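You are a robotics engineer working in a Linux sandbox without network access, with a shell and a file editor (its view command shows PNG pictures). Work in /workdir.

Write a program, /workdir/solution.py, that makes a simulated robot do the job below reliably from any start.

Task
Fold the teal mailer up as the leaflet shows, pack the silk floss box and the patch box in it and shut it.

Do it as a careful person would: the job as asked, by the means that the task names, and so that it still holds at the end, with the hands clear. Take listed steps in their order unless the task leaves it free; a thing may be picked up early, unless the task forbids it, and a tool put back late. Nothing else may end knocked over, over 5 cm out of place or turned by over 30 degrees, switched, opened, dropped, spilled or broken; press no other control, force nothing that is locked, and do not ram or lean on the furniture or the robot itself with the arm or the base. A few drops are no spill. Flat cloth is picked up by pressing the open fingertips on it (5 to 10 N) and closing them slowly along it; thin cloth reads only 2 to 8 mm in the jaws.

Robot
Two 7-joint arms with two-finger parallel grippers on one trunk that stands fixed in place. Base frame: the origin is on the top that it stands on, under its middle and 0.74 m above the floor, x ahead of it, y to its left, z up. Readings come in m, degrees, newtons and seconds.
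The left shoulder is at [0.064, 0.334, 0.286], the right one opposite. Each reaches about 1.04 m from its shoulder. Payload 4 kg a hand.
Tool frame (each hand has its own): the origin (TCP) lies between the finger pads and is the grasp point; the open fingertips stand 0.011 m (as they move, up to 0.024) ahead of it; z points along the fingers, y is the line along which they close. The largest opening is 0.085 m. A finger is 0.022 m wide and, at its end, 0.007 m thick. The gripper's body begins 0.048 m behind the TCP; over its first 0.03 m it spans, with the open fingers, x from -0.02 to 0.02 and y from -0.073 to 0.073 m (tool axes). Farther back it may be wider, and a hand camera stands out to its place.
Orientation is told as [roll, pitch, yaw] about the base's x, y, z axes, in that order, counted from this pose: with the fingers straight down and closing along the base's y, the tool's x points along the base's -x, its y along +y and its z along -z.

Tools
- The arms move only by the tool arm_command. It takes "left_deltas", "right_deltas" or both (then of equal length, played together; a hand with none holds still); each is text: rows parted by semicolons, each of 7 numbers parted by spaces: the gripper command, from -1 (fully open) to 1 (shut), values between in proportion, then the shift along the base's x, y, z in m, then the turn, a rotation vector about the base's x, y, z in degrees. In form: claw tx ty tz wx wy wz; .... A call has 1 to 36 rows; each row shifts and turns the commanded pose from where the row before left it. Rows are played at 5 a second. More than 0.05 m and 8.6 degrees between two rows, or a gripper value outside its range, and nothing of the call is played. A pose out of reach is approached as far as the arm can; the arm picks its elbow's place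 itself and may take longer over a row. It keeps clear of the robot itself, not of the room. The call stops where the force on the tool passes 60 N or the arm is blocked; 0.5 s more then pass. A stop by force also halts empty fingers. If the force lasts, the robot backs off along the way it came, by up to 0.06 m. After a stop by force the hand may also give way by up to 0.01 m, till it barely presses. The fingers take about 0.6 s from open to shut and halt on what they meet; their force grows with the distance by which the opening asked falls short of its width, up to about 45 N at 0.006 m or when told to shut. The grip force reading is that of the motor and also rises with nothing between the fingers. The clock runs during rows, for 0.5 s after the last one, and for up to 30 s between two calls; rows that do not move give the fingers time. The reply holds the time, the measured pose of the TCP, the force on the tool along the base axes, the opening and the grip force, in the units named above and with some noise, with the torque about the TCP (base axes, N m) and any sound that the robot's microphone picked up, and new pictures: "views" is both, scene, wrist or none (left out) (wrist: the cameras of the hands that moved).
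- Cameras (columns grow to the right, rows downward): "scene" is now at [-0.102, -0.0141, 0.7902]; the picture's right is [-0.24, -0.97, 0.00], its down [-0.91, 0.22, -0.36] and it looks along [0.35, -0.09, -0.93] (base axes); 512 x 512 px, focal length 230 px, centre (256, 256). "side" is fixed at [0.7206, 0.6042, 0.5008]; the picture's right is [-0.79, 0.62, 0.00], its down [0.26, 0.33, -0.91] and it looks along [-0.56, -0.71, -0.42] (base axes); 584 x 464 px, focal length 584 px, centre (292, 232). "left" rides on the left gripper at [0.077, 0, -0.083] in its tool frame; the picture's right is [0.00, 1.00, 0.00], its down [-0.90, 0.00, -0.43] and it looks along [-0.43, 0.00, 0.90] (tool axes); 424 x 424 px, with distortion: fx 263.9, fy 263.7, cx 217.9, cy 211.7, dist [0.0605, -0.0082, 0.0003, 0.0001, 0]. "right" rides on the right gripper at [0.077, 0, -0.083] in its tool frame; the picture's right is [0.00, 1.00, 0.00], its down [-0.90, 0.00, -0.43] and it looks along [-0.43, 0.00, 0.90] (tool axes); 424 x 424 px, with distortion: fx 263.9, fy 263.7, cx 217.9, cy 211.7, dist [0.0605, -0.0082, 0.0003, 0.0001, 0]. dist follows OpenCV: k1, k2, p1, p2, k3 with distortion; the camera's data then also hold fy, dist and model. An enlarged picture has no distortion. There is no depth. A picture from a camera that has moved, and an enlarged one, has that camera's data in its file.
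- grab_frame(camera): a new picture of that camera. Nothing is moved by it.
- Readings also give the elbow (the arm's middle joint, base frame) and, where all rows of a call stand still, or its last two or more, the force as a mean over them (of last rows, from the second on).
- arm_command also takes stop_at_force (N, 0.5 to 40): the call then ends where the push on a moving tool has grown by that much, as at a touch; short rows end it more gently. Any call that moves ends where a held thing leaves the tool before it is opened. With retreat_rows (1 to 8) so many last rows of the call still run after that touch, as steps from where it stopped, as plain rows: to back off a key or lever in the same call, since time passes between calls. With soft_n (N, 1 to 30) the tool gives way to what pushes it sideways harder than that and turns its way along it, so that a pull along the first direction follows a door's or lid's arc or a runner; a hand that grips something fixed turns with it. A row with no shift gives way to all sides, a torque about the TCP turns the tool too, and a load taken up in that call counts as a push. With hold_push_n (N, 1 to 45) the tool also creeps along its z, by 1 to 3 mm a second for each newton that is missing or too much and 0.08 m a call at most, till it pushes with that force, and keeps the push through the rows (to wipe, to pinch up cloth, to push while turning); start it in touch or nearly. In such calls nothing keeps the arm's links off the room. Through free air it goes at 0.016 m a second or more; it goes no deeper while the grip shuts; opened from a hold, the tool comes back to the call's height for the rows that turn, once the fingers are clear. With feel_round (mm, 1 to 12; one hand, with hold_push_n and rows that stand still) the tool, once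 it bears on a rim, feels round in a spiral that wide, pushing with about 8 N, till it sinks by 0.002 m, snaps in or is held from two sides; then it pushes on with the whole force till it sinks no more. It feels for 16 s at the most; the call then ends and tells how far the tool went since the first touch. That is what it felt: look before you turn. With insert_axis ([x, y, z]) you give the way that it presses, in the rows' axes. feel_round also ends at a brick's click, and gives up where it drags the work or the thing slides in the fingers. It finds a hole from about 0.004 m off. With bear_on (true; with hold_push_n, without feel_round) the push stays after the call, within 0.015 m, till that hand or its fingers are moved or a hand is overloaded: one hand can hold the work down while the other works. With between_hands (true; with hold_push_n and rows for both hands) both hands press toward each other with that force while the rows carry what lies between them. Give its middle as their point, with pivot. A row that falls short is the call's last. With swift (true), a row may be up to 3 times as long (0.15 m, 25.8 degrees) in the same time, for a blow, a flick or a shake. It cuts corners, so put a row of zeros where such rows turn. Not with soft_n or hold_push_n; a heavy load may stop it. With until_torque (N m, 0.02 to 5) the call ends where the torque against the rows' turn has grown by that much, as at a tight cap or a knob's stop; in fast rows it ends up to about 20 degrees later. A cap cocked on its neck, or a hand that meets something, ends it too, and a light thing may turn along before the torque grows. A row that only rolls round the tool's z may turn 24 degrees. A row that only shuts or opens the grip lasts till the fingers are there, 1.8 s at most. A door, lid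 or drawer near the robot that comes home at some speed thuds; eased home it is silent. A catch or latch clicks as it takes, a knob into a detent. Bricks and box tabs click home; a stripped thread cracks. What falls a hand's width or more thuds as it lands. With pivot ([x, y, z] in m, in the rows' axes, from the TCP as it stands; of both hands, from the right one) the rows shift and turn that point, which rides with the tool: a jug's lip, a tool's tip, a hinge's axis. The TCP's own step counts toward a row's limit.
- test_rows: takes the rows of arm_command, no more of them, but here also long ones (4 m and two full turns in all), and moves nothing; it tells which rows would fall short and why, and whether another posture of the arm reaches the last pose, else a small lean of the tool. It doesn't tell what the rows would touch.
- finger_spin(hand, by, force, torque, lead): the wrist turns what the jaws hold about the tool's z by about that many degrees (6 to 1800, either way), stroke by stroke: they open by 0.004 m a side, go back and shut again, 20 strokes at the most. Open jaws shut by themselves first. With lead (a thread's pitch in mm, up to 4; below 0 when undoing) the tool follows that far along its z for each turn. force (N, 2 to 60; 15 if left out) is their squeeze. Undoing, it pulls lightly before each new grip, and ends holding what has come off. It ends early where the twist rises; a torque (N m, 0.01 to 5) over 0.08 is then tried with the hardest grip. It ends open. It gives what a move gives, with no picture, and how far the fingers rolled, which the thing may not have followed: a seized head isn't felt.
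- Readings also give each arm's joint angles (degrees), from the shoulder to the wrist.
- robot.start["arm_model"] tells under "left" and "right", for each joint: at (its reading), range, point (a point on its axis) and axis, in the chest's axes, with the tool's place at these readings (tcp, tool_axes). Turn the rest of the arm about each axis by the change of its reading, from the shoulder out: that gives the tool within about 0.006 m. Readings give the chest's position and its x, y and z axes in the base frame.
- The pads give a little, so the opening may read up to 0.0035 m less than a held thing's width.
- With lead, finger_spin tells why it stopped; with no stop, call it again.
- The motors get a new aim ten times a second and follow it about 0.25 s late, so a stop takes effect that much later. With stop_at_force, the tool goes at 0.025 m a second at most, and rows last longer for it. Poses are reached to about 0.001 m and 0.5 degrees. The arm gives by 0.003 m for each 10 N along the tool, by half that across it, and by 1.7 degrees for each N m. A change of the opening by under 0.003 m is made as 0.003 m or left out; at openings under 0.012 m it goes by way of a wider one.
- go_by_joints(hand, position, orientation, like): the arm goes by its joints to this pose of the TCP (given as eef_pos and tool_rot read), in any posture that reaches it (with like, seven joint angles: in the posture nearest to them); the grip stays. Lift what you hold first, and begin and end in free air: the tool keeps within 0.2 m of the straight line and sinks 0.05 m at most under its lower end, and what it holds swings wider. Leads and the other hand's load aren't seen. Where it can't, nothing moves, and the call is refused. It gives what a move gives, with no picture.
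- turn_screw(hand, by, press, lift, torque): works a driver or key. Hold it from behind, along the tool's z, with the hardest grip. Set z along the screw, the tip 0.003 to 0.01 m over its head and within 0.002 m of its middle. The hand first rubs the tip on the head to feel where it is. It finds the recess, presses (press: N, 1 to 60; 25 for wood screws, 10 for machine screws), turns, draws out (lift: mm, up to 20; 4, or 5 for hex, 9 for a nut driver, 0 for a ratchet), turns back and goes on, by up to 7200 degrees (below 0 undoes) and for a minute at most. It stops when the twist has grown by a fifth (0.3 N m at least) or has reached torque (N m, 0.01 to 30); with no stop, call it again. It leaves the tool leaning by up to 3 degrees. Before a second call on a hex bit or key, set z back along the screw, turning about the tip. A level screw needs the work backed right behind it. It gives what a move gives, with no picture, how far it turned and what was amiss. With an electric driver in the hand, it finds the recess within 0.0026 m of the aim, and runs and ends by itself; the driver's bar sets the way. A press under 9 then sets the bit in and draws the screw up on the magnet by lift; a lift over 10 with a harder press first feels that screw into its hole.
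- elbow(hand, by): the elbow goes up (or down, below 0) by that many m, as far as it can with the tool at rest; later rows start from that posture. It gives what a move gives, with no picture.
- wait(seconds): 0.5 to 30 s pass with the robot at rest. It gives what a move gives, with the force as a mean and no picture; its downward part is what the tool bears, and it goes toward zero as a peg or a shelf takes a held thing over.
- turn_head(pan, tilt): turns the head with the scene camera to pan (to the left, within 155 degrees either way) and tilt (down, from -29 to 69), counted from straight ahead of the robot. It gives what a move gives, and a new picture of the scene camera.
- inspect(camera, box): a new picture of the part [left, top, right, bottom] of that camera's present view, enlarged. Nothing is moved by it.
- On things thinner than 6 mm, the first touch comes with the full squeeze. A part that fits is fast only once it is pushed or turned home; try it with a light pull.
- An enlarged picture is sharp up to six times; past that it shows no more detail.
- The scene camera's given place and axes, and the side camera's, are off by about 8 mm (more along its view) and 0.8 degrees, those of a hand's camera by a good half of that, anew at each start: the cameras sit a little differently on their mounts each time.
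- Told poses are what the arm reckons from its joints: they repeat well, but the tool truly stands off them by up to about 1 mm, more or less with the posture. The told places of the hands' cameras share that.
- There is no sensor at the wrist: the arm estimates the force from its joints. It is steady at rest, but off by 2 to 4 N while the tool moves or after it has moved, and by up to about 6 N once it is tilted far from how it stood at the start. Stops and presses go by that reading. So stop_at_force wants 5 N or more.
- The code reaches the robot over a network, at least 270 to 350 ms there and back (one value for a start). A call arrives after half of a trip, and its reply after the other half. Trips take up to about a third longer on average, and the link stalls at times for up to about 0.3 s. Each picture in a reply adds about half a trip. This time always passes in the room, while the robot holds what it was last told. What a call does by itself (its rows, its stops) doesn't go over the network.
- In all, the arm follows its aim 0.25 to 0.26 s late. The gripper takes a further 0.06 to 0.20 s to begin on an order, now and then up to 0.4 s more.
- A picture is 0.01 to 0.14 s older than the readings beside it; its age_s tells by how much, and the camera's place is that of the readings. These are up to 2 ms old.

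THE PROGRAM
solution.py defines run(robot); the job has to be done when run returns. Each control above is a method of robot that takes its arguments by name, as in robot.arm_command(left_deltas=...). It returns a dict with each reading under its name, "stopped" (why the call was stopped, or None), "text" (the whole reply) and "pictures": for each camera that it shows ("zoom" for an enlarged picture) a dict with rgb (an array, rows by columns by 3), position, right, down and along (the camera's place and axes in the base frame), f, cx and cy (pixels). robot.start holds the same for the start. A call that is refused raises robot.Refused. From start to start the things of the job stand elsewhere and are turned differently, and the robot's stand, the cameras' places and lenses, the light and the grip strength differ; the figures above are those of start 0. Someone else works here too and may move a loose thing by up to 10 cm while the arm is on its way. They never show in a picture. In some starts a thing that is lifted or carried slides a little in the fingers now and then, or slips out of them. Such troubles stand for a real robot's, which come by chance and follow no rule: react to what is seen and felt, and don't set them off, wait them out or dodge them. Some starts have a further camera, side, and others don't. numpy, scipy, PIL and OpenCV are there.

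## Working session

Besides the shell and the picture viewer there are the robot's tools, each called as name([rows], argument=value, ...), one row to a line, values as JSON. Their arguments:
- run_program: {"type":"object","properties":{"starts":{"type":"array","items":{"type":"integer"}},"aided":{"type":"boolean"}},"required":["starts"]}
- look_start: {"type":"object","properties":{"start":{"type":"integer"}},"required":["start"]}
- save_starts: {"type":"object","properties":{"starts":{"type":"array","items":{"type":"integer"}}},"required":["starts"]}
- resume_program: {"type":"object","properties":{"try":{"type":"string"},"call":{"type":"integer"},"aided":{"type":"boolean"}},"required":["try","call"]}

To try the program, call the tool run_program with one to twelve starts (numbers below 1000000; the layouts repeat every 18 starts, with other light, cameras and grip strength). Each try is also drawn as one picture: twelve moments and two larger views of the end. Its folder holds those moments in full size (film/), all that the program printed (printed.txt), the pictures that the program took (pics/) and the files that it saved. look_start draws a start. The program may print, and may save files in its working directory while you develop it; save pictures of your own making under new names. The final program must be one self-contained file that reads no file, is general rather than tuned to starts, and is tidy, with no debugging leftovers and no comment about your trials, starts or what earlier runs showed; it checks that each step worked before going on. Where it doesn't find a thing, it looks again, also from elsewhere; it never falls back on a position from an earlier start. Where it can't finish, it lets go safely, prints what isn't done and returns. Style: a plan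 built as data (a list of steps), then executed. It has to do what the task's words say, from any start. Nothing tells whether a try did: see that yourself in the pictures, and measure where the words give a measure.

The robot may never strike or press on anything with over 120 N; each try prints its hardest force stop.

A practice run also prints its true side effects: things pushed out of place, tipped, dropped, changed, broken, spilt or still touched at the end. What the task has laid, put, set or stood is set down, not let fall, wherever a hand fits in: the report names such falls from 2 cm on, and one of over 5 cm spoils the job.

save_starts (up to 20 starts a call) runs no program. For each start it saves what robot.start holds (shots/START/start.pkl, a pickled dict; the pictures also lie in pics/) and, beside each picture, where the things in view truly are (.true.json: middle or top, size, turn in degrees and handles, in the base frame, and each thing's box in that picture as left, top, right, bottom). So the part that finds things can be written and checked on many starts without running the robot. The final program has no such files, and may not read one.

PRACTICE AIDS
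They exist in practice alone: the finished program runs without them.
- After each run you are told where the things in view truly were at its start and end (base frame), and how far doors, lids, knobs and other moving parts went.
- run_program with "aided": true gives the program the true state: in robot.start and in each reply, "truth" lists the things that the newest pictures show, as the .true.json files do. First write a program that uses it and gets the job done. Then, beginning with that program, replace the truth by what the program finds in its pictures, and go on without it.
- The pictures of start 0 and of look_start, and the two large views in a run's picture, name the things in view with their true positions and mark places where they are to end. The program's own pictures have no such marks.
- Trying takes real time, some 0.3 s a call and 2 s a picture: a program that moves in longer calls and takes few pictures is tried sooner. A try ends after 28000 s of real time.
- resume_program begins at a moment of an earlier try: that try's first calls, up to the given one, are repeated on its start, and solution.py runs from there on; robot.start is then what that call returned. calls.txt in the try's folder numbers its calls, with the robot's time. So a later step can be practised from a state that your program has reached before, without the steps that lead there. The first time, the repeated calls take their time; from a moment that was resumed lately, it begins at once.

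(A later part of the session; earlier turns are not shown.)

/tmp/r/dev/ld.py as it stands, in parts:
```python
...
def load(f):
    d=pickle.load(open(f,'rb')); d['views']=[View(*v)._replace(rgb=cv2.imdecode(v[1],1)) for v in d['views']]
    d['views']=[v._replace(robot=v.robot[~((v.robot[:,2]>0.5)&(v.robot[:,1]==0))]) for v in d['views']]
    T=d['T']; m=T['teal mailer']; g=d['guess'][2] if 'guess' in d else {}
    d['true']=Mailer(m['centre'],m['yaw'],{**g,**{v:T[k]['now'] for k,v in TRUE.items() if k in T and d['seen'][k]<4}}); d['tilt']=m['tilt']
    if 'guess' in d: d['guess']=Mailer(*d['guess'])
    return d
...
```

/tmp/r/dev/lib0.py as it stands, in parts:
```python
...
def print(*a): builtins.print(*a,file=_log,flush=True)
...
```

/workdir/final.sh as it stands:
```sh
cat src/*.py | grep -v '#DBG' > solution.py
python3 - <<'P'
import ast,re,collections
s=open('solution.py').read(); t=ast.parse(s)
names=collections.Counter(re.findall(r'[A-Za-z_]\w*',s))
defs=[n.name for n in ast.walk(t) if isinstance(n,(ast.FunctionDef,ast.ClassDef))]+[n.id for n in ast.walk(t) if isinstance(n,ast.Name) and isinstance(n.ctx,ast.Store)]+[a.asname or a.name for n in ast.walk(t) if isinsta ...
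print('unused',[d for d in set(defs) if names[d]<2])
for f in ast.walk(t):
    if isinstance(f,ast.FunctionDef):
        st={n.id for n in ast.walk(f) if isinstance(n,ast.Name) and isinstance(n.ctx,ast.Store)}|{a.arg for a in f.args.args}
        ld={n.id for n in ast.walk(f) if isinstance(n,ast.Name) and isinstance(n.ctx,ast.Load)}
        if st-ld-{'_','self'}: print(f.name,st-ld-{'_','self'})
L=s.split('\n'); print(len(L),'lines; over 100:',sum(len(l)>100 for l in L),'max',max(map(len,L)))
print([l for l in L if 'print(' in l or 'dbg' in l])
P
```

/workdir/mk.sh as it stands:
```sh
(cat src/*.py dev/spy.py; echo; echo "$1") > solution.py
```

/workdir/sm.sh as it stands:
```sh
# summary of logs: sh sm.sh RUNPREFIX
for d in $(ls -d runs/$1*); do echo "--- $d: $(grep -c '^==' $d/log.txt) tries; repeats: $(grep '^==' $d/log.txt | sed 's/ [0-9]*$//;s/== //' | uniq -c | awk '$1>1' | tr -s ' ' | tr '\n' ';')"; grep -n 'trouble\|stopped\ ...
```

```bash
cd /workdir && cat > dev/col3.py <<'E'
import pickle,cv2,numpy as np
rows=[]
for n in range(300,400):
    s=pickle.load(open(f'shots/{n}/start.pkl','rb'))
    for cam in('scene','left','right'):
        im=s['pictures'][cam]['rgb']; bl=cv2.blur(im,(5,5))
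        r,g,b=cv2.split(np.float32(bl)); fu=r-np.minimum(g,b); hue,sat=(g-b)/(abs(fu)+3),fu/(r+10)
        w=(sat>0.22)&(sat<0.7)&(hue>0.25)&(hue<0.9)
        w=cv2.erode(np.uint8(w),np.ones((7,7)))>0
        if w.sum()<500: continue
        d=np.median(bl[w],0); gr=np.float32(im[...,1])
        chroma=np.float32(im[...,0])-im[...,1]
        noise=np.median(abs(chroma-cv2.blur(chroma,(5,5)))[w])*1.48/d[1]
        e1=np.percentile(abs(cv2.Sobel(gr,-1,1,0)),99.8); e2=np.percentile(abs(cv2.Sobel(cv2.GaussianBlur(gr,(0,0),2),-1,1,0)),99.8)
        rows.append((n,cam,d[1],d[0]/d[1],d[2]/d[1],noise,e1/e2,(im[...,0][w]>=254).mean(),s['pictures'][cam]['f']))
for k,name in((2,'bright'),(3,'r/g'),(4,'b/g'),(5,'noise'),(6,'sharp'),(7,'sat'),(8,'f')):
    R=sorted(rows,key=lambda r:r[k]); f=lambda r:'%d%s %.3g'%(r[0],r[1][0],r[k])
    print(name,'|',*map(f,R[:6]),'| med %.3g |'%R[len(R)//2][k],*map(f,R[-6:]),sep='  ')
E
python3 dev/col3.py
```

```text
bright  |  398r 23  382l 29  364l 30  396l 33  328l 39  388l 40  | med 104 |  301r 148  373r 149  373l 151  348r 152  358r 154  370r 158
r/g  |  369l 1.06  317l 1.07  325r 1.1  348l 1.13  391l 1.13  360s 1.14  | med 1.23 |  328l 1.38  306l 1.39  358l 1.42  396l 1.42  364l 1.43  382l 1.45
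b/g  |  382l 0.552  364l 0.567  396l 0.576  306l 0.585  328l 0.59  388l 0.6  | med 0.689 |  317l 0.754  325r 0.76  383r 0.76  369l 0.776  322l 0.827  324r 0.83
noise  |  370r 0.00375  315l 0.00423  341r 0.00445  389l 0.00445  394l 0.00466  329l 0.0047  | med 0.00829 |  306s 0.02  396l 0.0233  382l 0.0245  364l 0.0276  328l 0.0349  398r 0.0566
sharp  |  326l 1.69  373r 1.75  389r 1.79  390l 1.8  319l 1.81  350l 1.81  | med 2.55 |  340s 3.76  366s 3.78  317s 3.8  389s 3.81  355s 3.89  373s 3.91
sat  |  300s 0  300l 0  300r 0  301s 0  301l 0  301r 0  | med 0 |  335s 6.14e-05  311s 6.7e-05  382s 8.48e-05  373s 0.000239  360s 0.000656  370r 0.00173
f  |  302s 191  357s 192  330s 194  367s 194  347s 195  350s 195  | med 264 |  399l 264  399r 264  338s 264  308s 265  331s 265  321s 266
```

```bash
cd /workdir && cp solution.py old/final_113_untested.py && sh mk.sh ""
```

```text
(no output)
```

run_program(starts=[217,358,306,369,317,326,373,302,370,382], aided=true)

```text
start 217: the program ran to its end; ended at 1237 s after 519 calls; force stops 0; side effects: none; picture: runs/118_start217/film.png
truly, at the start (base frame, m): teal mailer middle [0.194, -0.116, 0.002], turned -154.0 degrees; silk floss box middle [0.138, -0.557, 0.008], turned 18.0 degrees; teal mailer inside top [0.196, -0.119, 0.003], turned -154.0 degrees; patch box middle [0.18, 0.09, 0.008], turned 57.0 degrees; teal mailer left inner wall middle [0.351, -0.039, 0.002], turned to -0.0 degrees (shut 90.0, open 0.0); teal mailer left wall top middle [0.323, -0.053, 0.002], turned to -0.0 degrees (shut 90.0, open 0.0); teal mailer left outer wall middle [0.295, -0.067, 0.002], turned to -0.0 degrees (shut 90.0, open 0.0); teal mailer left back ear middle [0.317, -0.138, 0.002], turned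 to 0.0 degrees (shut 90.0, open 0.0); teal mailer left front ear middle [0.252, -0.005, 0.002], turned to -0.0 degrees (shut 90.0, open 0.0); teal mailer left lid wing middle [0.344, -0.21, 0.002], turned to 0.0 degrees (shut 90.0, open 0.0); teal mailer back wall middle [0.228, -0.184, 0.002], turned to -0.0 degrees (shut 90.0, open 0.0); teal mailer front wall middle [0.161, -0.048, 0.002], turned to 0.0 degrees (shut 90.0, open 0.0); teal mailer lid middle [0.261, -0.251, 0.002], turned to -0.0 degrees (shut 90.0, open 0.0); teal mailer tuck flap middle [0.292, -0.314, 0.002], turned to -0.0 degrees (shut 90.0, open 0.0); teal mailer right back ear middle [0.137, -0.227, 0.002], turned to 0.0 degrees (shut 90.0, open 0.0); teal mailer right outer wall middle [0.094, -0.165, 0.002], turned to -0.0 degrees (shut 90.0, open 0.0)
truly, at the end (base frame, m): teal mailer middle [0.192, 0.061, 0.002], turned 65.0 degrees; silk floss box middle [0.189, 0.057, 0.011], turned -116.0 degrees; teal mailer inside top [0.188, 0.062, 0.003], turned 65.0 degrees; patch box middle [0.189, 0.058, 0.027], turned 65.0 degrees; teal mailer right wall top middle [0.226, 0.133, 0.058], turned to 94.4 degrees (shut 90.0, open 0.0); teal mailer right lid wing middle [0.219, 0.123, 0.036], turned to 101.1 degrees (shut 90.0, open 0.0); teal mailer right outer wall middle [0.227, 0.136, 0.03], turned to 89.5 degrees (shut 90.0, open 0.0); teal mailer right inner wall middle [0.224, 0.13, 0.03], turned to 84.9 degrees (shut 90.0, open 0.0); teal mailer right front ear middle [0.251, 0.121, 0.029], turned to 89.4 degrees (shut 90.0, open 0.0); teal mailer lid middle [0.191, 0.061, 0.056], turned to 91.5 degrees (shut 90.0, open 0.0); teal mailer right back ear middle [0.202, 0.144, 0.028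], turned to 89.4 degrees (shut 90.0, open 0.0); teal mailer front wall middle [0.235, 0.04, 0.03], turned to 89.3 degrees (shut 90.0, open 0.0); teal mailer tuck flap middle [0.232, 0.041, 0.029], turned to 88.0 degrees (shut 90.0, open 0.0); teal mailer back wall middle [0.149, 0.081, 0.03], turned to 91.1 degrees (shut 90.0, open 0.0); teal mailer left wall top middle [0.158, -0.012, 0.058], turned to 94.3 degrees (shut 90.0, open 0.0); teal mailer left front ear middle [0.182, -0.024, 0.029], turned to 89.4 degrees (shut 90.0, open 0.0)
truly, parts that move: teal mailer left inner wall turns from 90 (shut) to 0 (open) degrees: -0 at the start, -0 to 109.2 on the way, 84.9 at the end; teal mailer left wall top turns from 90 (shut) to 0 (open) degrees: -0 at the start, -1 to 94.8 on the way, 94.3 at the end; teal mailer left outer wall turns from 90 (shut) to 0 (open) degrees: -0 at the start, -0.1 to 90.5 on the way, 89.5 at the end; teal mailer left back ear turns from 90 (shut) to 0 (open) degrees: 0 at the start, -27.5 to 164.3 on the way, 89.4 at the end; teal mailer left front ear turns from 90 (shut) to 0 (open) degrees: -0 at the start, -45 to 162.1 on the way, 89.4 at the end; teal mailer left lid wing turns from 90 (shut) to 0 (open) degrees: 0 at the start, 0 to 172 on the way, 101 at the end; teal mailer back wall turns from 90 (shut) to 0 (open) degrees: -0 at the start, -0.1 to 147.5 on the way, 91.1 at the end; teal mailer front wall turns from 90 (shut) to 0 (open) degrees: 0 at the start, 0 to 150.8 on the way, 89.3 at the end

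start 358: the program ran to its end; ended at 1342 s after 558 calls; force stops 0; side effects: none; picture: runs/118_start358/film.png
truly, at the start (base frame, m): teal mailer middle [0.129, 0.148, 0.002], turned 144.0 degrees; silk floss box middle [0.131, -0.163, 0.008], turned 113.0 degrees; teal mailer inside top [0.126, 0.145, 0.003], turned 144.0 degrees; patch box middle [0.204, 0.369, 0.008], turned -79.0 degrees; teal mailer left inner wall middle [0.27, 0.045, 0.002], turned to -0.0 degrees (shut 90.0, open 0.0); teal mailer left wall top middle [0.245, 0.063, 0.002], turned to -0.0 degrees (shut 90.0, open 0.0); teal mailer left outer wall middle [0.219, 0.082, 0.002], turned to -0.0 degrees (shut 90.0, open 0.0); teal mailer left front ear middle [0.254, 0.149, 0.002], turned to -0.0 degrees (shut 90.0, open 0.0); teal mailer left back ear middle [0.166, 0.029, 0.002], turned to 0.0 degrees (shut 90.0, open 0.0); teal mailer front wall middle [0.173, 0.209, 0.002], turned to 0.0 degrees (shut 90.0, open 0.0); teal mailer left lid wing middle [0.115, -0.028, 0.002], turned to 0.0 degrees (shut 90.0, open 0.0); teal mailer back wall middle [0.084, 0.087, 0.002], turned to -0.0 degrees (shut 90.0, open 0.0)
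truly, at the end (base frame, m): teal mailer middle [0.193, 0.06, 0.002], turned 62.0 degrees; silk floss box middle [0.192, 0.058, 0.011], turned 60.0 degrees; teal mailer inside top [0.189, 0.062, 0.003], turned 62.0 degrees; patch box middle [0.191, 0.059, 0.027], turned 61.0 degrees; teal mailer right wall top middle [0.231, 0.13, 0.058], turned to 94.5 degrees (shut 90.0, open 0.0); teal mailer right lid wing middle [0.224, 0.12, 0.036], turned to 101.1 degrees (shut 90.0, open 0.0); teal mailer right outer wall middle [0.233, 0.133, 0.03], turned to 89.5 degrees (shut 90.0, open 0.0); teal mailer right inner wall middle [0.229, 0.127, 0.03], turned to 84.7 degrees (shut 90.0, open 0.0); teal mailer right front ear middle [0.255, 0.117, 0.029], turned to 89.4 degrees (shut 90.0, open 0.0); teal mailer right back ear middle [0.208, 0.143, 0.028], turned to 89.4 degrees (shut 90.0, open 0.0); teal mailer lid middle [0.193, 0.06, 0.056], turned to 91.5 degrees (shut 90.0, open 0.0); teal mailer front wall middle [0.235, 0.037, 0.03], turned to 89.2 degrees (shut 90.0, open 0.0); teal mailer tuck flap middle [0.232, 0.038, 0.029], turned to 88.0 degrees (shut 90.0, open 0.0); teal mailer back wall middle [0.152, 0.082, 0.03], turned to 91.2 degrees (shut 90.0, open 0.0); teal mailer left wall top middle [0.155, -0.011, 0.058], turned to 94.6 degrees (shut 90.0, open 0.0); teal mailer left front ear middle [0.179, -0.024, 0.029], turned to 89.4 degrees (shut 90.0, open 0.0)
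truly, parts that move: teal mailer left inner wall turns from 90 (shut) to 0 (open) degrees: -0 at the start, -1 to 109 on the way, 84.7 at the end; teal mailer left wall top turns from 90 (shut) to 0 (open) degrees: -0 at the start, -0.8 to 94.8 on the way, 94.6 at the end; teal mailer left outer wall turns from 90 (shut) to 0 (open) degrees: -0 at the start, -0.1 to 90.5 on the way, 89.5 at the end; teal mailer left front ear turns from 90 (shut) to 0 (open) degrees: -0 at the start, -45 to 163.6 on the way, 89.4 at the end; teal mailer left back ear turns from 90 (shut) to 0 (open) degrees: 0 at the start, -25.1 to 162.1 on the way, 89.4 at the end; teal mailer front wall turns from 90 (shut) to 0 (open) degrees: 0 at the start, 0 to 150.8 on the way, 89.2 at the end; teal mailer left lid wing turns from 90 (shut) to 0 (open) degrees: 0 at the start, 0 to 172 on the way, 101 at the end; teal mailer back wall turns from 90 (shut) to 0 (open) degrees: -0 at the start, -0.1 to 146.8 on the way, 91.2 at the end

start 306: the program ran to its end; ended at 1217 s after 519 calls; force stops 0; side effects: none; picture: runs/118_start306/film.png
truly, at the start (base frame, m): teal mailer middle [0.137, -0.084, 0.002], turned 110.0 degrees; silk floss box middle [0.19, -0.372, 0.008], turned -155.0 degrees; teal mailer inside top [0.134, -0.085, 0.003], turned 110.0 degrees; patch box middle [0.172, 0.259, 0.008], turned 173.0 degrees
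truly, at the end (base frame, m): teal mailer middle [0.189, 0.052, 0.002], turned 65.0 degrees; silk floss box middle [0.19, 0.051, 0.011], turned -117.0 degrees; teal mailer inside top [0.186, 0.053, 0.003], turned 65.0 degrees; patch box middle [0.188, 0.052, 0.027], turned -116.0 degrees; teal mailer right wall top middle [0.223, 0.124, 0.058], turned to 94.3 degrees (shut 90.0, open 0.0); teal mailer right lid wing middle [0.217, 0.114, 0.036], turned to 101.0 degrees (shut 90.0, open 0.0); teal mailer right outer wall middle [0.225, 0.127, 0.03], turned to 89.5 degrees (shut 90.0, open 0.0); teal mailer right inner wall middle [0.222, 0.121, 0.03], turned to 85.0 degrees (shut 90.0, open 0.0); teal mailer right front ear middle [0.248, 0.113, 0.029], turned to 89.4 degrees (shut 90.0, open 0.0); teal mailer right back ear middle [0.2, 0.135, 0.028], turned to 89.4 degrees (shut 90.0, open 0.0); teal mailer lid middle [0.189, 0.052, 0.056], turned to 91.5 degrees (shut 90.0, open 0.0); teal mailer left wall top middle [0.155, -0.021, 0.058], turned to 94.1 degrees (shut 90.0, open 0.0); teal mailer front wall middle [0.233, 0.031, 0.03], turned to 89.3 degrees (shut 90.0, open 0.0); teal mailer tuck flap middle [0.23, 0.033, 0.029], turned to 88.0 degrees (shut 90.0, open 0.0); teal mailer back wall middle [0.147, 0.072, 0.03], turned to 91.2 degrees (shut 90.0, open 0.0); teal mailer left front ear middle [0.18, -0.032, 0.029], turned to 89.4 degrees (shut 90.0, open 0.0)
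truly, parts that move: teal mailer front wall turns from 90 (shut) to 0 (open) degrees: 0 at the start, 0 to 150.6 on the way, 89.3 at the end; teal mailer left front ear turns from 90 (shut) to 0 (open) degrees: -0 at the start, -44.3 to 161.9 on the way, 89.4 at the end; teal mailer right front ear turns from 90 (shut) to 0 (open) degrees: -0 at the start, -44.3 to 172 on the way, 89.4 at the end; teal mailer left outer wall turns from 90 (shut) to 0 (open) degrees: -0 at the start, -0.1 to 90.5 on the way, 89.5 at the end; teal mailer right outer wall turns from 90 (shut) to 0 (open) degrees: -0 at the start, -0 to 90.6 on the way, 89.5 at the end; teal mailer left wall top turns from 90 (shut) to 0 (open) degrees: -0 at the start, -0.9 to 94.6 on the way, 94.1 at the end; teal mailer right wall top turns from 90 (shut) to 0 (open) degrees: -0 at the start, -0 to 95.1 on the way, 94.3 at the end; teal mailer left inner wall turns from 90 (shut) to 0 (open) degrees: -0 at the start, -0 to 109.7 on the way, 85.2 at the end

start 369: the program ran to its end; ended at 1311 s after 572 calls; force stops 0; side effects: none; picture: runs/118_start369/film.png
truly, at the start (base frame, m): teal mailer middle [0.107, 0.148, 0.002], turned -175.0 degrees; silk floss box middle [0.166, -0.272, 0.008], turned -117.0 degrees; teal mailer inside top [0.107, 0.144, 0.003], turned -175.0 degrees; patch box middle [0.184, 0.39, 0.008], turned -107.0 degrees; teal mailer left inner wall middle [0.281, 0.162, 0.002], turned to -0.0 degrees (shut 90.0, open 0.0); teal mailer left wall top middle [0.25, 0.16, 0.002], turned to -0.0 degrees (shut 90.0, open 0.0); teal mailer left back ear middle [0.213, 0.082, 0.002], turned to 0.0 degrees (shut 90.0, open 0.0); teal mailer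 left outer wall middle [0.219, 0.157, 0.002], turned to -0.0 degrees (shut 90.0, open 0.0); teal mailer left lid wing middle [0.211, 0.006, 0.002], turned to 0.0 degrees (shut 90.0, open 0.0); teal mailer left front ear middle [0.201, 0.23, 0.002], turned to -0.0 degrees (shut 90.0, open 0.0); teal mailer back wall middle [0.113, 0.072, 0.002], turned to -0.0 degrees (shut 90.0, open 0.0); teal mailer lid middle [0.119, -0.002, 0.002], turned to -0.0 degrees (shut 90.0, open 0.0); teal mailer tuck flap middle [0.125, -0.072, 0.002], turned to -0.0 degrees (shut 90.0, open 0.0)
truly, at the end (base frame, m): teal mailer middle [0.19, 0.063, 0.002], turned 63.0 degrees; silk floss box middle [0.191, 0.064, 0.011], turned -118.0 degrees; teal mailer inside top [0.186, 0.065, 0.003], turned 63.0 degrees; patch box middle [0.188, 0.063, 0.027], turned -117.0 degrees; teal mailer right wall top middle [0.226, 0.135, 0.058], turned to 94.2 degrees (shut 90.0, open 0.0); teal mailer right lid wing middle [0.219, 0.124, 0.036], turned to 100.9 degrees (shut 90.0, open 0.0); teal mailer right outer wall middle [0.227, 0.138, 0.03], turned to 89.5 degrees (shut 90.0, open 0.0); teal mailer right inner wall middle [0.224, 0.131, 0.03], turned to 85.1 degrees (shut 90.0, open 0.0); teal mailer right front ear middle [0.25, 0.122, 0.029], turned to 89.4 degrees (shut 90.0, open 0.0); teal mailer lid middle [0.189, 0.063, 0.056], turned to 91.5 degrees (shut 90.0, open 0.0); teal mailer right back ear middle [0.202, 0.146, 0.028], turned to 89.4 degrees (shut 90.0, open 0.0); teal mailer front wall middle [0.233, 0.042, 0.03], turned to 89.1 degrees (shut 90.0, open 0.0); teal mailer tuck flap middle [0.23, 0.043, 0.029], turned to 88.0 degrees (shut 90.0, open 0.0); teal mailer back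 wall middle [0.148, 0.084, 0.03], turned to 91.3 degrees (shut 90.0, open 0.0); teal mailer left wall top middle [0.154, -0.009, 0.058], turned to 94.2 degrees (shut 90.0, open 0.0); teal mailer left front ear middle [0.178, -0.021, 0.029], turned to 89.4 degrees (shut 90.0, open 0.0)
truly, parts that move: teal mailer left inner wall turns from 90 (shut) to 0 (open) degrees: -0 at the start, -0 to 108.8 on the way, 85.1 at the end; teal mailer left wall top turns from 90 (shut) to 0 (open) degrees: -0 at the start, -0.9 to 94.8 on the way, 94.2 at the end; teal mailer left back ear turns from 90 (shut) to 0 (open) degrees: 0 at the start, -24.6 to 168.6 on the way, 89.4 at the end; teal mailer left outer wall turns from 90 (shut) to 0 (open) degrees: -0 at the start, -0.1 to 90.6 on the way, 89.5 at the end; teal mailer left lid wing turns from 90 (shut) to 0 (open) degrees: 0 at the start, 0 to 172 on the way, 101 at the end; teal mailer left front ear turns from 90 (shut) to 0 (open) degrees: -0 at the start, -45.2 to 163.8 on the way, 89.4 at the end; teal mailer back wall turns from 90 (shut) to 0 (open) degrees: -0 at the start, -0.2 to 146.6 on the way, 91.3 at the end; teal mailer lid turns from 90 (shut) to 0 (open) degrees: -0 at the start, -71.4 to 91.5 on the way, 91.5 at the end

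start 317: the program ran to its end; ended at 1264 s after 538 calls; force stops 0; side effects: none; picture: runs/118_start317/film.png
truly, at the start (base frame, m): teal mailer middle [0.154, 0.148, 0.002], turned 73.0 degrees; silk floss box middle [0.248, -0.195, 0.008], turned -2.0 degrees; teal mailer inside top [0.15, 0.149, 0.003], turned 73.0 degrees; patch box middle [0.047, 0.554, 0.008], turned 35.0 degrees; teal mailer front wall middle [0.226, 0.126, 0.002], turned to 0.0 degrees (shut 90.0, open 0.0); teal mailer left front ear middle [0.196, 0.031, 0.002], turned to -0.0 degrees (shut 90.0, open 0.0); teal mailer right front ear middle [0.254, 0.223, 0.002], turned to -0.0 degrees (shut 90.0, open 0.0); teal mailer left outer wall middle [0.121, 0.041, 0.002], turned to -0.0 degrees (shut 90.0, open 0.0); teal mailer left wall top middle [0.112, 0.011, 0.002], turned to -0.0 degrees (shut 90.0, open 0.0); teal mailer left inner wall middle [0.103, -0.019, 0.002], turned to -0.0 degrees (shut 90.0, open 0.0); teal mailer right outer wall middle [0.187, 0.255, 0.002], turned to -0.0 degrees (shut 90.0, open 0.0); teal mailer right inner wall middle [0.205, 0.316, 0.002], turned to -0.0 degrees (shut 90.0, open 0.0); teal mailer right wall top middle [0.196, 0.286, 0.002], turned to -0.0 degrees (shut 90.0, open 0.0); teal mailer back wall middle [0.081, 0.17, 0.002], turned to -0.0 degrees (shut 90.0, open 0.0); teal mailer left back ear middle [0.053, 0.074, 0.002], turned to 0.0 degrees (shut 90.0, open 0.0); teal mailer right back ear middle [0.112, 0.266, 0.002], turned to 0.0 degrees (shut 90.0, open 0.0)
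truly, at the end (base frame, m): teal mailer middle [0.195, -0.059, 0.002], turned 116.0 degrees; silk floss box middle [0.196, -0.059, 0.011], turned -62.0 degrees; teal mailer inside top [0.192, -0.061, 0.003], turned 116.0 degrees; patch box middle [0.194, -0.06, 0.027], turned -63.0 degrees; teal mailer left wall top middle [0.231, -0.131, 0.058], turned to 94.3 degrees (shut 90.0, open 0.0); teal mailer left lid wing middle [0.224, -0.121, 0.036], turned to 101.0 degrees (shut 90.0, open 0.0); teal mailer left outer wall middle [0.233, -0.134, 0.03], turned to 89.5 degrees (shut 90.0, open 0.0); teal mailer left inner wall middle [0.229, -0.128, 0.03], turned to 85.0 degrees (shut 90.0, open 0.0); teal mailer left front ear middle [0.256, -0.119, 0.029], turned to 89.4 degrees (shut 90.0, open 0.0); teal mailer left back ear middle [0.207, -0.143, 0.028], turned to 89.4 degrees (shut 90.0, open 0.0); teal mailer lid middle [0.195, -0.059, 0.056], turned to 91.5 degrees (shut 90.0, open 0.0); teal mailer front wall middle [0.238, -0.038, 0.03], turned to 89.1 degrees (shut 90.0, open 0.0); teal mailer tuck flap middle [0.236, -0.039, 0.029], turned to 88.0 degrees (shut 90.0, open 0.0); teal mailer back wall middle [0.153, -0.08, 0.03], turned to 91.3 degrees (shut 90.0, open 0.0); teal mailer right wall top middle [0.16, 0.013, 0.058], turned to 94.6 degrees (shut 90.0, open 0.0); teal mailer right front ear middle [0.184, 0.025, 0.029], turned to 89.4 degrees (shut 90.0, open 0.0)
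truly, parts that move: teal mailer front wall turns from 90 (shut) to 0 (open) degrees: 0 at the start, 0 to 150.4 on the way, 89.1 at the end; teal mailer left front ear turns from 90 (shut) to 0 (open) degrees: -0 at the start, -43.2 to 171.5 on the way, 89.4 at the end; teal mailer right front ear turns from 90 (shut) to 0 (open) degrees: -0 at the start, -43.2 to 161.1 on the way, 89.4 at the end; teal mailer left outer wall turns from 90 (shut) to 0 (open) degrees: -0 at the start, -0.1 to 90.6 on the way, 89.5 at the end; teal mailer left wall top turns from 90 (shut) to 0 (open) degrees: -0 at the start, -0 to 95 on the way, 94.3 at the end; teal mailer left inner wall turns from 90 (shut) to 0 (open) degrees: -0 at the start, -0 to 106.3 on the way, 85 at the end; teal mailer right outer wall turns from 90 (shut) to 0 (open) degrees: -0 at the start, -0.1 to 90.5 on the way, 89.5 at the end; teal mailer right inner wall turns from 90 (shut) to 0 (open) degrees: -0 at the start, -0 to 109.6 on the way, 84.7 at the end

start 326: the program ran to its end; ended at 1275 s after 523 calls; force stops 0; side effects: none; picture: runs/118_start326/film.png
truly, at the start (base frame, m): teal mailer middle [0.136, -0.022, 0.002], turned 114.0 degrees; silk floss box middle [0.161, -0.281, 0.008], turned 93.0 degrees; teal mailer inside top [0.132, -0.024, 0.003], turned 114.0 degrees; patch box middle [0.183, 0.352, 0.008], turned 81.0 degrees; teal mailer left front ear middle [0.245, -0.083, 0.002], turned to -0.0 degrees (shut 90.0, open 0.0); teal mailer left inner wall middle [0.208, -0.181, 0.002], turned to -0.0 degrees (shut 90.0, open 0.0); teal mailer front wall middle [0.205, 0.009, 0.002], turned to 0.0 degrees (shut 90.0, open 0.0); teal mailer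 right front ear middle [0.163, 0.1, 0.002], turned to -0.0 degrees (shut 90.0, open 0.0); teal mailer left wall top middle [0.195, -0.153, 0.002], turned to -0.0 degrees (shut 90.0, open 0.0); teal mailer left outer wall middle [0.182, -0.124, 0.002], turned to -0.0 degrees (shut 90.0, open 0.0); teal mailer right outer wall middle [0.09, 0.08, 0.002], turned to -0.0 degrees (shut 90.0, open 0.0)
truly, at the end (base frame, m): teal mailer middle [0.194, 0.06, 0.002], turned 63.0 degrees; silk floss box middle [0.194, 0.06, 0.011], turned -118.0 degrees; teal mailer inside top [0.19, 0.062, 0.003], turned 63.0 degrees; patch box middle [0.191, 0.061, 0.027], turned 63.0 degrees; teal mailer right wall top middle [0.23, 0.132, 0.058], turned to 94.4 degrees (shut 90.0, open 0.0); teal mailer right lid wing middle [0.223, 0.122, 0.036], turned to 101.2 degrees (shut 90.0, open 0.0); teal mailer right outer wall middle [0.231, 0.135, 0.03], turned to 89.5 degrees (shut 90.0, open 0.0); teal mailer right inner wall middle [0.228, 0.129, 0.03], turned to 84.9 degrees (shut 90.0, open 0.0); teal mailer right front ear middle [0.254, 0.12, 0.029], turned to 89.4 degrees (shut 90.0, open 0.0); teal mailer right back ear middle [0.206, 0.144, 0.028], turned to 89.4 degrees (shut 90.0, open 0.0); teal mailer lid middle [0.193, 0.061, 0.056], turned to 91.5 degrees (shut 90.0, open 0.0); teal mailer front wall middle [0.236, 0.039, 0.03], turned to 89.2 degrees (shut 90.0, open 0.0); teal mailer tuck flap middle [0.234, 0.04, 0.029], turned to 88.0 degrees (shut 90.0, open 0.0); teal mailer back wall middle [0.152, 0.082, 0.03], turned to 91.2 degrees (shut 90.0, open 0.0); teal mailer left wall top middle [0.158, -0.011, 0.058], turned to 93.9 degrees (shut 90.0, open 0.0); teal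 mailer left front ear middle [0.182, -0.023, 0.029], turned to 89.4 degrees (shut 90.0, open 0.0)
truly, parts that move: teal mailer left front ear turns from 90 (shut) to 0 (open) degrees: -0 at the start, -43.1 to 161 on the way, 89.4 at the end; teal mailer left inner wall turns from 90 (shut) to 0 (open) degrees: -0 at the start, -0 to 109.9 on the way, 85.4 at the end; teal mailer front wall turns from 90 (shut) to 0 (open) degrees: 0 at the start, 0 to 150.3 on the way, 89.2 at the end; teal mailer right front ear turns from 90 (shut) to 0 (open) degrees: -0 at the start, -43.1 to 170.6 on the way, 89.4 at the end; teal mailer left wall top turns from 90 (shut) to 0 (open) degrees: -0 at the start, -0 to 94.2 on the way, 93.9 at the end; teal mailer left outer wall turns from 90 (shut) to 0 (open) degrees: -0 at the start, -0.1 to 90.5 on the way, 89.5 at the end; teal mailer right outer wall turns from 90 (shut) to 0 (open) degrees: -0 at the start, -0.1 to 90.5 on the way, 89.5 at the end; teal mailer right wall top turns from 90 (shut) to 0 (open) degrees: -0 at the start, -0 to 95.1 on the way, 94.4 at the end

start 373: the program ran to its end; ended at 1309 s after 563 calls; force stops 0; side effects: none; picture: runs/118_start373/film.png
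truly, at the start (base frame, m): teal mailer middle [0.154, 0.119, 0.002], turned 139.0 degrees; silk floss box middle [0.139, -0.146, 0.008], turned -159.0 degrees; teal mailer inside top [0.151, 0.116, 0.003], turned 139.0 degrees; patch box middle [0.197, 0.439, 0.008], turned -103.0 degrees; teal mailer left inner wall middle [0.285, 0.003, 0.002], turned to -0.0 degrees (shut 90.0, open 0.0); teal mailer left wall top middle [0.261, 0.024, 0.002], turned to -0.0 degrees (shut 90.0, open 0.0); teal mailer left front ear middle [0.278, 0.108, 0.002], turned to -0.0 degrees (shut 90.0, open 0.0); teal mailer left outer wall middle [0.238, 0.045, 0.002], turned to -0.0 degrees (shut 90.0, open 0.0); teal mailer left back ear middle [0.179, -0.003, 0.002], turned to 0.0 degrees (shut 90.0, open 0.0); teal mailer front wall middle [0.204, 0.176, 0.002], turned to 0.0 degrees (shut 90.0, open 0.0); teal mailer left lid wing middle [0.123, -0.055, 0.002], turned to 0.0 degrees (shut 90.0, open 0.0); teal mailer back wall middle [0.103, 0.062, 0.002], turned to -0.0 degrees (shut 90.0, open 0.0); teal mailer lid middle [0.054, 0.006, 0.002], turned to -0.0 degrees (shut 90.0, open 0.0); teal mailer right front ear middle [0.128, 0.241, 0.002], turned to -0.0 degrees (shut 90.0, open 0.0); teal mailer right outer wall middle [0.07, 0.193, 0.002], turned to -0.0 degrees (shut 90.0, open 0.0); teal mailer right back ear middle [0.029, 0.13, 0.002], turned to 0.0 degrees (shut 90.0, open 0.0)
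truly, at the end (base frame, m): teal mailer middle [0.191, 0.061, 0.002], turned 63.0 degrees; silk floss box middle [0.19, 0.057, 0.011], turned -118.0 degrees; teal mailer inside top [0.187, 0.063, 0.003], turned 63.0 degrees; patch box middle [0.188, 0.059, 0.027], turned -118.0 degrees; teal mailer right wall top middle [0.228, 0.132, 0.058], turned to 94.2 degrees (shut 90.0, open 0.0); teal mailer right lid wing middle [0.221, 0.122, 0.036], turned to 101.0 degrees (shut 90.0, open 0.0); teal mailer right outer wall middle [0.229, 0.135, 0.03], turned to 89.5 degrees (shut 90.0, open 0.0); teal mailer right inner wall middle [0.226, 0.129, 0.03], turned to 85.0 degrees (shut 90.0, open 0.0); teal mailer right front ear middle [0.252, 0.12, 0.029], turned to 89.4 degrees (shut 90.0, open 0.0); teal mailer right back ear middle [0.204, 0.144, 0.028], turned to 89.4 degrees (shut 90.0, open 0.0); teal mailer lid middle [0.191, 0.061, 0.056], turned to 91.5 degrees (shut 90.0, open 0.0); teal mailer front wall middle [0.233, 0.039, 0.03], turned to 89.3 degrees (shut 90.0, open 0.0); teal mailer tuck flap middle [0.231, 0.04, 0.029], turned to 88.0 degrees (shut 90.0, open 0.0); teal mailer back wall middle [0.149, 0.083, 0.03], turned to 91.2 degrees (shut 90.0, open 0.0); teal mailer left wall top middle [0.154, -0.01, 0.058], turned to 94.4 degrees (shut 90.0, open 0.0); teal mailer left front ear middle [0.178, -0.023, 0.029], turned to 89.4 degrees (shut 90.0, open 0.0)
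truly, parts that move: teal mailer left inner wall turns from 90 (shut) to 0 (open) degrees: -0 at the start, -0 to 108.5 on the way, 84.8 at the end; teal mailer left wall top turns from 90 (shut) to 0 (open) degrees: -0 at the start, -0.9 to 94.8 on the way, 94.4 at the end; teal mailer left front ear turns from 90 (shut) to 0 (open) degrees: -0 at the start, -44.3 to 163.8 on the way, 89.4 at the end; teal mailer left outer wall turns from 90 (shut) to 0 (open) degrees: -0 at the start, -0.1 to 90.5 on the way, 89.5 at the end; teal mailer left back ear turns from 90 (shut) to 0 (open) degrees: 0 at the start, -23.1 to 163.4 on the way, 89.4 at the end; teal mailer front wall turns from 90 (shut) to 0 (open) degrees: 0 at the start, 0 to 150.6 on the way, 89.3 at the end; teal mailer left lid wing turns from 90 (shut) to 0 (open) degrees: 0 at the start, 0 to 172 on the way, 100.9 at the end; teal mailer back wall turns from 90 (shut) to 0 (open) degrees: -0 at the start, -0.1 to 146.1 on the way, 91.2 at the end

start 302: the program ran to its end; ended at 1303 s after 536 calls; force stops 0; side effects: none; picture: runs/118_start302/film.png
truly, at the start (base frame, m): teal mailer middle [0.204, 0.042, 0.002], turned -176.0 degrees; silk floss box middle [0.192, 0.253, 0.008], turned -159.0 degrees; teal mailer inside top [0.204, 0.038, 0.003], turned -176.0 degrees; patch box middle [0.035, -0.21, 0.008], turned -172.0 degrees; sequin pot middle [0.568, 0.41, 0.031], turned -104.0 degrees; bead pot middle [0.573, 0.29, 0.031], turned -83.0 degrees; mailer leaflet middle [0.511, -0.187, 0.133], turned -88.0 degrees; ribbon reel middle [0.59, -0.079, 0.531], turned -90.0 degrees; bead pot middle [0.577, 0.52, 0.031], turned -85.0 degrees; ribbon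 reel middle [0.59, -0.271, 0.531], turned -96.0 degrees; ribbon reel middle [0.59, 0.482, 0.531], turned -86.0 degrees; ribbon reel middle [0.59, 0.279, 0.531], turned -91.0 degrees; teal mailer left lid wing middle [0.306, -0.102, 0.002], turned to 0.0 degrees (shut 90.0, open 0.0); ribbon reel middle [0.59, 0.098, 0.531], turned -85.0 degrees; teal mailer left back ear middle [0.309, -0.026, 0.002], turned to 0.0 degrees (shut 90.0, open 0.0); teal mailer left inner wall middle [0.379, 0.053, 0.002], turned to -0.0 degrees (shut 90.0, open 0.0)
truly, at the end (base frame, m): teal mailer middle [0.19, 0.06, 0.002], turned 61.0 degrees; silk floss box middle [0.192, 0.06, 0.011], turned 59.0 degrees; teal mailer inside top [0.186, 0.062, 0.003], turned 61.0 degrees; patch box middle [0.19, 0.06, 0.027], turned 61.0 degrees; teal mailer right wall top middle [0.229, 0.13, 0.058], turned to 94.2 degrees (shut 90.0, open 0.0); teal mailer right lid wing middle [0.222, 0.12, 0.036], turned to 101.0 degrees (shut 90.0, open 0.0); teal mailer right outer wall middle [0.231, 0.133, 0.03], turned to 89.5 degrees (shut 90.0, open 0.0); teal mailer right inner wall middle [0.227, 0.126, 0.03], turned to 85.1 degrees (shut 90.0, open 0.0); teal mailer right front ear middle [0.253, 0.116, 0.029], turned to 89.4 degrees (shut 90.0, open 0.0); teal mailer right back ear middle [0.206, 0.142, 0.028], turned to 89.4 degrees (shut 90.0, open 0.0); teal mailer lid middle [0.19, 0.06, 0.056], turned to 91.5 degrees (shut 90.0, open 0.0); teal mailer front wall middle [0.232, 0.036, 0.03], turned to 89.1 degrees (shut 90.0, open 0.0); teal mailer tuck flap middle [0.229, 0.038, 0.029], turned to 88.0 degrees (shut 90.0, open 0.0); teal mailer back wall middle [0.149, 0.082, 0.03], turned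 to 91.3 degrees (shut 90.0, open 0.0); mailer leaflet middle [0.511, -0.187, 0.133], turned -88.0 degrees; teal mailer left wall top middle [0.151, -0.01, 0.058], turned to 94.4 degrees (shut 90.0, open 0.0)
truly, parts that move: teal mailer left lid wing turns from 90 (shut) to 0 (open) degrees: 0 at the start, 0 to 172 on the way, 101.1 at the end; teal mailer left back ear turns from 90 (shut) to 0 (open) degrees: 0 at the start, -24.9 to 163.2 on the way, 89.4 at the end; teal mailer left inner wall turns from 90 (shut) to 0 (open) degrees: -0 at the start, -0 to 109.2 on the way, 84.9 at the end; teal mailer left wall top turns from 90 (shut) to 0 (open) degrees: -0 at the start, -0.9 to 94.9 on the way, 94.4 at the end; teal mailer left outer wall turns from 90 (shut) to 0 (open) degrees: -0 at the start, -0.1 to 90.5 on the way, 89.5 at the end; teal mailer lid turns from 90 (shut) to 0 (open) degrees: -0 at the start, -72.6 to 91.5 on the way, 91.5 at the end; teal mailer tuck flap turns from 90 (shut) to 0 (open) degrees: -0 at the start, -0 to 114.4 on the way, 88 at the end; teal mailer back wall turns from 90 (shut) to 0 (open) degrees: -0 at the start, -0.1 to 146.7 on the way, 91.3 at the end

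start 370: the program ran to its end; ended at 1466 s after 626 calls; force stops 0; side effects: none; picture: runs/118_start370/film.png
truly, at the start (base frame, m): teal mailer middle [0.195, -0.257, 0.002], turned 112.0 degrees; silk floss box middle [0.138, -0.594, 0.008], turned 169.0 degrees; teal mailer inside top [0.191, -0.259, 0.003], turned 112.0 degrees; patch box middle [0.246, -0.01, 0.008], turned 79.0 degrees; teal mailer left lid wing middle [0.091, -0.4, 0.002], turned to 0.0 degrees (shut 90.0, open 0.0); teal mailer front wall middle [0.265, -0.229, 0.002], turned to 0.0 degrees (shut 90.0, open 0.0); teal mailer right front ear middle [0.225, -0.136, 0.002], turned to -0.0 degrees (shut 90.0, open 0.0); teal mailer left back ear middle [0.164, -0.379, 0.002], turned to 0.0 degrees (shut 90.0, open 0.0)
truly, at the end (base frame, m): teal mailer middle [0.193, 0.062, 0.002], turned 63.0 degrees; silk floss box middle [0.193, 0.061, 0.011], turned -118.0 degrees; teal mailer inside top [0.19, 0.063, 0.003], turned 63.0 degrees; patch box middle [0.192, 0.061, 0.027], turned 63.0 degrees; teal mailer right wall top middle [0.229, 0.133, 0.058], turned to 94.7 degrees (shut 90.0, open 0.0); teal mailer right lid wing middle [0.222, 0.123, 0.036], turned to 101.1 degrees (shut 90.0, open 0.0); teal mailer right outer wall middle [0.231, 0.136, 0.03], turned to 89.5 degrees (shut 90.0, open 0.0); teal mailer right inner wall middle [0.228, 0.13, 0.03], turned to 84.6 degrees (shut 90.0, open 0.0); teal mailer right front ear middle [0.254, 0.121, 0.029], turned to 89.4 degrees (shut 90.0, open 0.0); teal mailer lid middle [0.193, 0.062, 0.056], turned to 91.5 degrees (shut 90.0, open 0.0); teal mailer right back ear middle [0.206, 0.145, 0.028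], turned to 89.4 degrees (shut 90.0, open 0.0); teal mailer front wall middle [0.236, 0.04, 0.03], turned to 89.3 degrees (shut 90.0, open 0.0); teal mailer tuck flap middle [0.233, 0.041, 0.029], turned to 88.0 degrees (shut 90.0, open 0.0); teal mailer back wall middle [0.151, 0.083, 0.03], turned to 91.2 degrees (shut 90.0, open 0.0); teal mailer left wall top middle [0.157, -0.01, 0.058], turned to 94.2 degrees (shut 90.0, open 0.0); teal mailer left front ear middle [0.182, -0.022, 0.029], turned to 89.4 degrees (shut 90.0, open 0.0)
truly, parts that move: teal mailer left lid wing turns from 90 (shut) to 0 (open) degrees: 0 at the start, 0 to 172 on the way, 100.9 at the end; teal mailer front wall turns from 90 (shut) to 0 (open) degrees: 0 at the start, 0 to 150.8 on the way, 89.3 at the end; teal mailer right front ear turns from 90 (shut) to 0 (open) degrees: -0 at the start, -45 to 171.6 on the way, 89.4 at the end; teal mailer left back ear turns from 90 (shut) to 0 (open) degrees: 0 at the start, -23.8 to 163.9 on the way, 89.4 at the end; teal mailer right wall top turns from 90 (shut) to 0 (open) degrees: -0 at the start, -0 to 96.9 on the way, 94.7 at the end; teal mailer right outer wall turns from 90 (shut) to 0 (open) degrees: -0 at the start, -0 to 90.5 on the way, 89.5 at the end; teal mailer right inner wall turns from 90 (shut) to 0 (open) degrees: -0 at the start, -0 to 108.8 on the way, 84.6 at the end; teal mailer left front ear turns from 90 (shut) to 0 (open) degrees: -0 at the start, -45 to 162.3 on the way, 89.4 at the end

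start 382: the program ran to its end; ended at 1351 s after 564 calls; force stops 0; side effects: none; picture: runs/118_start382/film.png
truly, at the start (base frame, m): teal mailer middle [0.166, -0.089, 0.002], turned 97.0 degrees; silk floss box middle [0.177, -0.412, 0.008], turned -105.0 degrees; teal mailer inside top [0.162, -0.09, 0.003], turned 97.0 degrees; patch box middle [0.168, 0.343, 0.008], turned -126.0 degrees
truly, at the end (base frame, m): teal mailer middle [0.189, 0.062, 0.002], turned 61.0 degrees; silk floss box middle [0.187, 0.058, 0.011], turned -121.0 degrees; teal mailer inside top [0.185, 0.064, 0.003], turned 61.0 degrees; patch box middle [0.188, 0.064, 0.027], turned 61.0 degrees; teal mailer right wall top middle [0.228, 0.132, 0.058], turned to 94.1 degrees (shut 90.0, open 0.0); teal mailer right lid wing middle [0.221, 0.122, 0.036], turned to 101.1 degrees (shut 90.0, open 0.0); teal mailer right outer wall middle [0.229, 0.135, 0.03], turned to 89.5 degrees (shut 90.0, open 0.0); teal mailer right inner wall middle [0.226, 0.129, 0.03], turned to 85.1 degrees (shut 90.0, open 0.0); teal mailer right front ear middle [0.252, 0.119, 0.029], turned to 89.4 degrees (shut 90.0, open 0.0); teal mailer right back ear middle [0.205, 0.145, 0.028], turned to 89.4 degrees (shut 90.0, open 0.0); teal mailer lid middle [0.189, 0.062, 0.056], turned to 91.5 degrees (shut 90.0, open 0.0); teal mailer front wall middle [0.231, 0.039, 0.03], turned to 89.2 degrees (shut 90.0, open 0.0); teal mailer tuck flap middle [0.228, 0.04, 0.029], turned to 88.0 degrees (shut 90.0, open 0.0); teal mailer back wall middle [0.148, 0.085, 0.03], turned to 91.3 degrees (shut 90.0, open 0.0); teal mailer left wall top middle [0.15, -0.008, 0.058], turned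 to 94.5 degrees (shut 90.0, open 0.0); teal mailer left front ear middle [0.174, -0.021, 0.029], turned to 89.4 degrees (shut 90.0, open 0.0)
truly, parts that move: teal mailer right front ear turns from 90 (shut) to 0 (open) degrees: -0 at the start, -43.5 to 171.3 on the way, 89.4 at the end; teal mailer front wall turns from 90 (shut) to 0 (open) degrees: 0 at the start, 0 to 150.4 on the way, 89.2 at the end; teal mailer right outer wall turns from 90 (shut) to 0 (open) degrees: -0 at the start, -0.1 to 90.6 on the way, 89.5 at the end; teal mailer right wall top turns from 90 (shut) to 0 (open) degrees: -0 at the start, -0 to 95 on the way, 94.1 at the end; teal mailer right inner wall turns from 90 (shut) to 0 (open) degrees: -0 at the start, -0 to 108.9 on the way, 85.1 at the end; teal mailer left front ear turns from 90 (shut) to 0 (open) degrees: -0 at the start, -43.5 to 161.3 on the way, 89.4 at the end; teal mailer right back ear turns from 90 (shut) to 0 (open) degrees: 0 at the start, -25.1 to 164.3 on the way, 89.4 at the end; teal mailer back wall turns from 90 (shut) to 0 (open) degrees: -0 at the start, -0.1 to 146.8 on the way, 91.3 at the end
```

```bash
cd /workdir && sh final.sh >/dev/null; sh sm.sh 118 200 16; grep -h '^cal' runs/118*/log.txt | cut -c1-40
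```

```text
--- runs/118_start217: 28 tries; repeats:  4 slide the blank within reach of both hands; 2 fold a wing of the lid in;
2:PLACE 0 [ 0.1944 -0.1136] -150 (array([ 0.1938, -0.1106]), -154, 'err [-0.2  5.4] 0.2 ')
99:   ! 317 ['heard: click']
114:   ! 379 ['heard: click']
147:TIGHT right -0.0053 [ 0.1135 -0.5647  0.1079] [0.215  0.074  0.2156]
--- runs/118_start302: 29 tries; repeats:  2 clear the patch box out of the way; 3 slide the blank within reach of both hands; 2 fold a wing of the lid in;
2:TIGHT left -0.0072 [0.32   0.3842 0.33  ] [0.27 0.54 0.31]
4:PLACE 0 [0.2093 0.0494] -180 (array([0.2031, 0.0495]), -176, 'err [-0.9  7.5] -0.1 ')
41:   fits patch box [(array([-0.025,  0.641,  0.008]), np.float64(1.0), np.float64(0.92)), (array([0.18 , 0.48 , 0.008]), np.float64(1.0), np.float64(0.99))]
119:   ! 340 ['heard: click']
134:   ! 402 ['heard: click']
--- runs/118_start306: 28 tries; repeats:  4 slide the blank within reach of both hands; 2 fold a wing of the lid in;
96:   ! 320 ['heard: click']
111:   ! 382 ['heard: click']
--- runs/118_start317: 29 tries; repeats:  5 slide the blank within reach of both hands; 2 fold a wing of the lid in;
2:PLACE 0 [0.1549 0.1482] 70 (array([0.1563, 0.1531]), 73, 'err [2.3 5.1] 0.1 ')
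108:   ! 335 ['heard: click']
127:   ! 399 ['heard: click']
175:TIGHT left -0.0072 [0.0602 0.5643 0.1076] [ 0.2132 -0.0694  0.2207]
--- runs/118_start326: 28 tries; repeats:  3 slide the blank within reach of both hands; 2 fold a wing of the lid in; 2 pack the patch box;
1:PLACE 0 [ 0.1451 -0.0148] 110 (array([ 0.1411, -0.0122]), 115, 'err [5.1 9.8] 0.9 ')
102:   ! 305 ['heard: click']
117:   ! 367 ['heard: click']
169:   fits patch box [(array([ 0.362, -0.254,  0.008]), np.float64(1.0), np.float64(0.71)), (array([ 0.198, -0.16 ,  0.008]), np.float64(1.0), np.float64(0.99))]
--- runs/118_start358: 30 tries; repeats:  4 slide the blank within reach of both hands; 3 roll a side wall in and lock it; 2 fold a wing of the lid in;
2:PLACE 0 [0.1352 0.1531] 140 (array([0.1277, 0.1583]), 144, 'err [-1.3 10.3] 0.4 ')
15:TIGHT left -0.0086 [ 0.1401 -0.181   0.1079] [0.188  0.5415 0.1084]
109:   ! 322 ['heard: click']
124:   ! 383 ['heard: click']
169:TIGHT right -0.0022 [0.2098 0.3516 0.1076] [0.2107 0.0707 0.2207]
--- runs/118_start369: 30 tries; repeats:  3 slide the blank within reach of both hands; 2 fold a front ear in; 2 fold a wing of the lid in; 2 pack the patch box;
3:PLACE 0 [0.0957 0.1679] -180 (array([0.0935, 0.166 ]), -175, 'err [-13.5  18. ] 0.1 ')
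111:   ! 341 ['heard: click']
138:   ! 421 ['heard: click']
183:   fits patch box [(array([0.36 , 0.233, 0.008]), np.float64(1.0), np.float64(0.54)), (array([0.183, 0.389, 0.008]), np.float64(1.0), np.float64(1.0))]
--- runs/118_start370: 34 tries; repeats:  6 slide the blank within reach of both hands; 3 roll a side wall in and lock it; 3 roll a side wall in and lock it; 2 fold a wing of the lid in;
1:PLACE 0 [ 0.1994 -0.2519] 110 (array([ 0.1986, -0.2479]), 113, 'err [3.6 9.1] 0.6 ')
107:   ! 332 ['stopped in row 16 (left hand): the held thing left the tool; the commanded pose is now the measured one']
109:   ! 338 ['heard: click']
136:   ! 442 ['heard: click']
--- runs/118_start373: 32 tries; repeats:  7 slide the blank within reach of both hands; 2 fold a wing of the lid in; 2 pack the patch box;
3:PLACE 0 [0.1401 0.1185] 140 (array([0.1428, 0.1151]), 139, 'err [-11.2  -3.9] 0.4 ')
106:   ! 348 ['heard: click']
123:   ! 411 ['heard: click']
--- runs/118_start382: 31 tries; repeats:  5 slide the blank within reach of both hands; 2 fold a wing of the lid in; 2 pack the silk floss box; 2 pack the patch box;
1:PLACE 0 [ 0.1747 -0.084 ] 100 (array([ 0.1735, -0.0856]), 97, 'err [7.5 3.4] 0.5 ')
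7:   fits silk floss box [(array([ 0.177, -0.413,  0.008]), np.float64(1.0), np.float64(0.98)), (array([ 0.177, -0.413,  0.008]), np.float64(1.0), np.float64(0.98))]
70:PLACE 16 [0.1344 0.1432] -142 (array([0.1352, 0.1464]), -141, 'err [1.2 1.4] 0.4 ')
125:   ! 338 ['heard: click']
143:   ! 400 ['heard: click']
200:   ! 524 ['stopped in row 1 (left hand): the held thing left the tool; the commanded pose is now the measured one']
201:trouble with the step 'pack the patch box': the left hand was stopped: stopped in row 1 (left hand): the held thing left the tool; the commanded pose is now the measured one
cal 7 err [-0.6  1. ] 0.3  [ 3.6  -1.1  
cal 7 err [0.6 0.5] -0.6  [ 0.9  -2.6  1
cal 7 err [ 0.2 -0.2] 0.4  [ 4.8  -1.3  
cal 7 err [-0.2  0.1] 0.1  [-0.6   0.3  
cal 7 err [-0.7 -0.6] 0.4  [ 2.8   0.7  
cal 7 err [ 0.7 -0.1] -0.3  [-1.4   0.5 
cal 7 err [0.2 0.3] -0.2  [ 4.3  -6.5  2
cal 7 err [-0.9 -0.3] 0.3  [ 3.4   0.8  
cal 7 err [-0.3  0.4] -0.4  [-7.3  -6.4 
cal 7 err [-0.3 -0.3] -0.1  [ 2.4   7.3 
```

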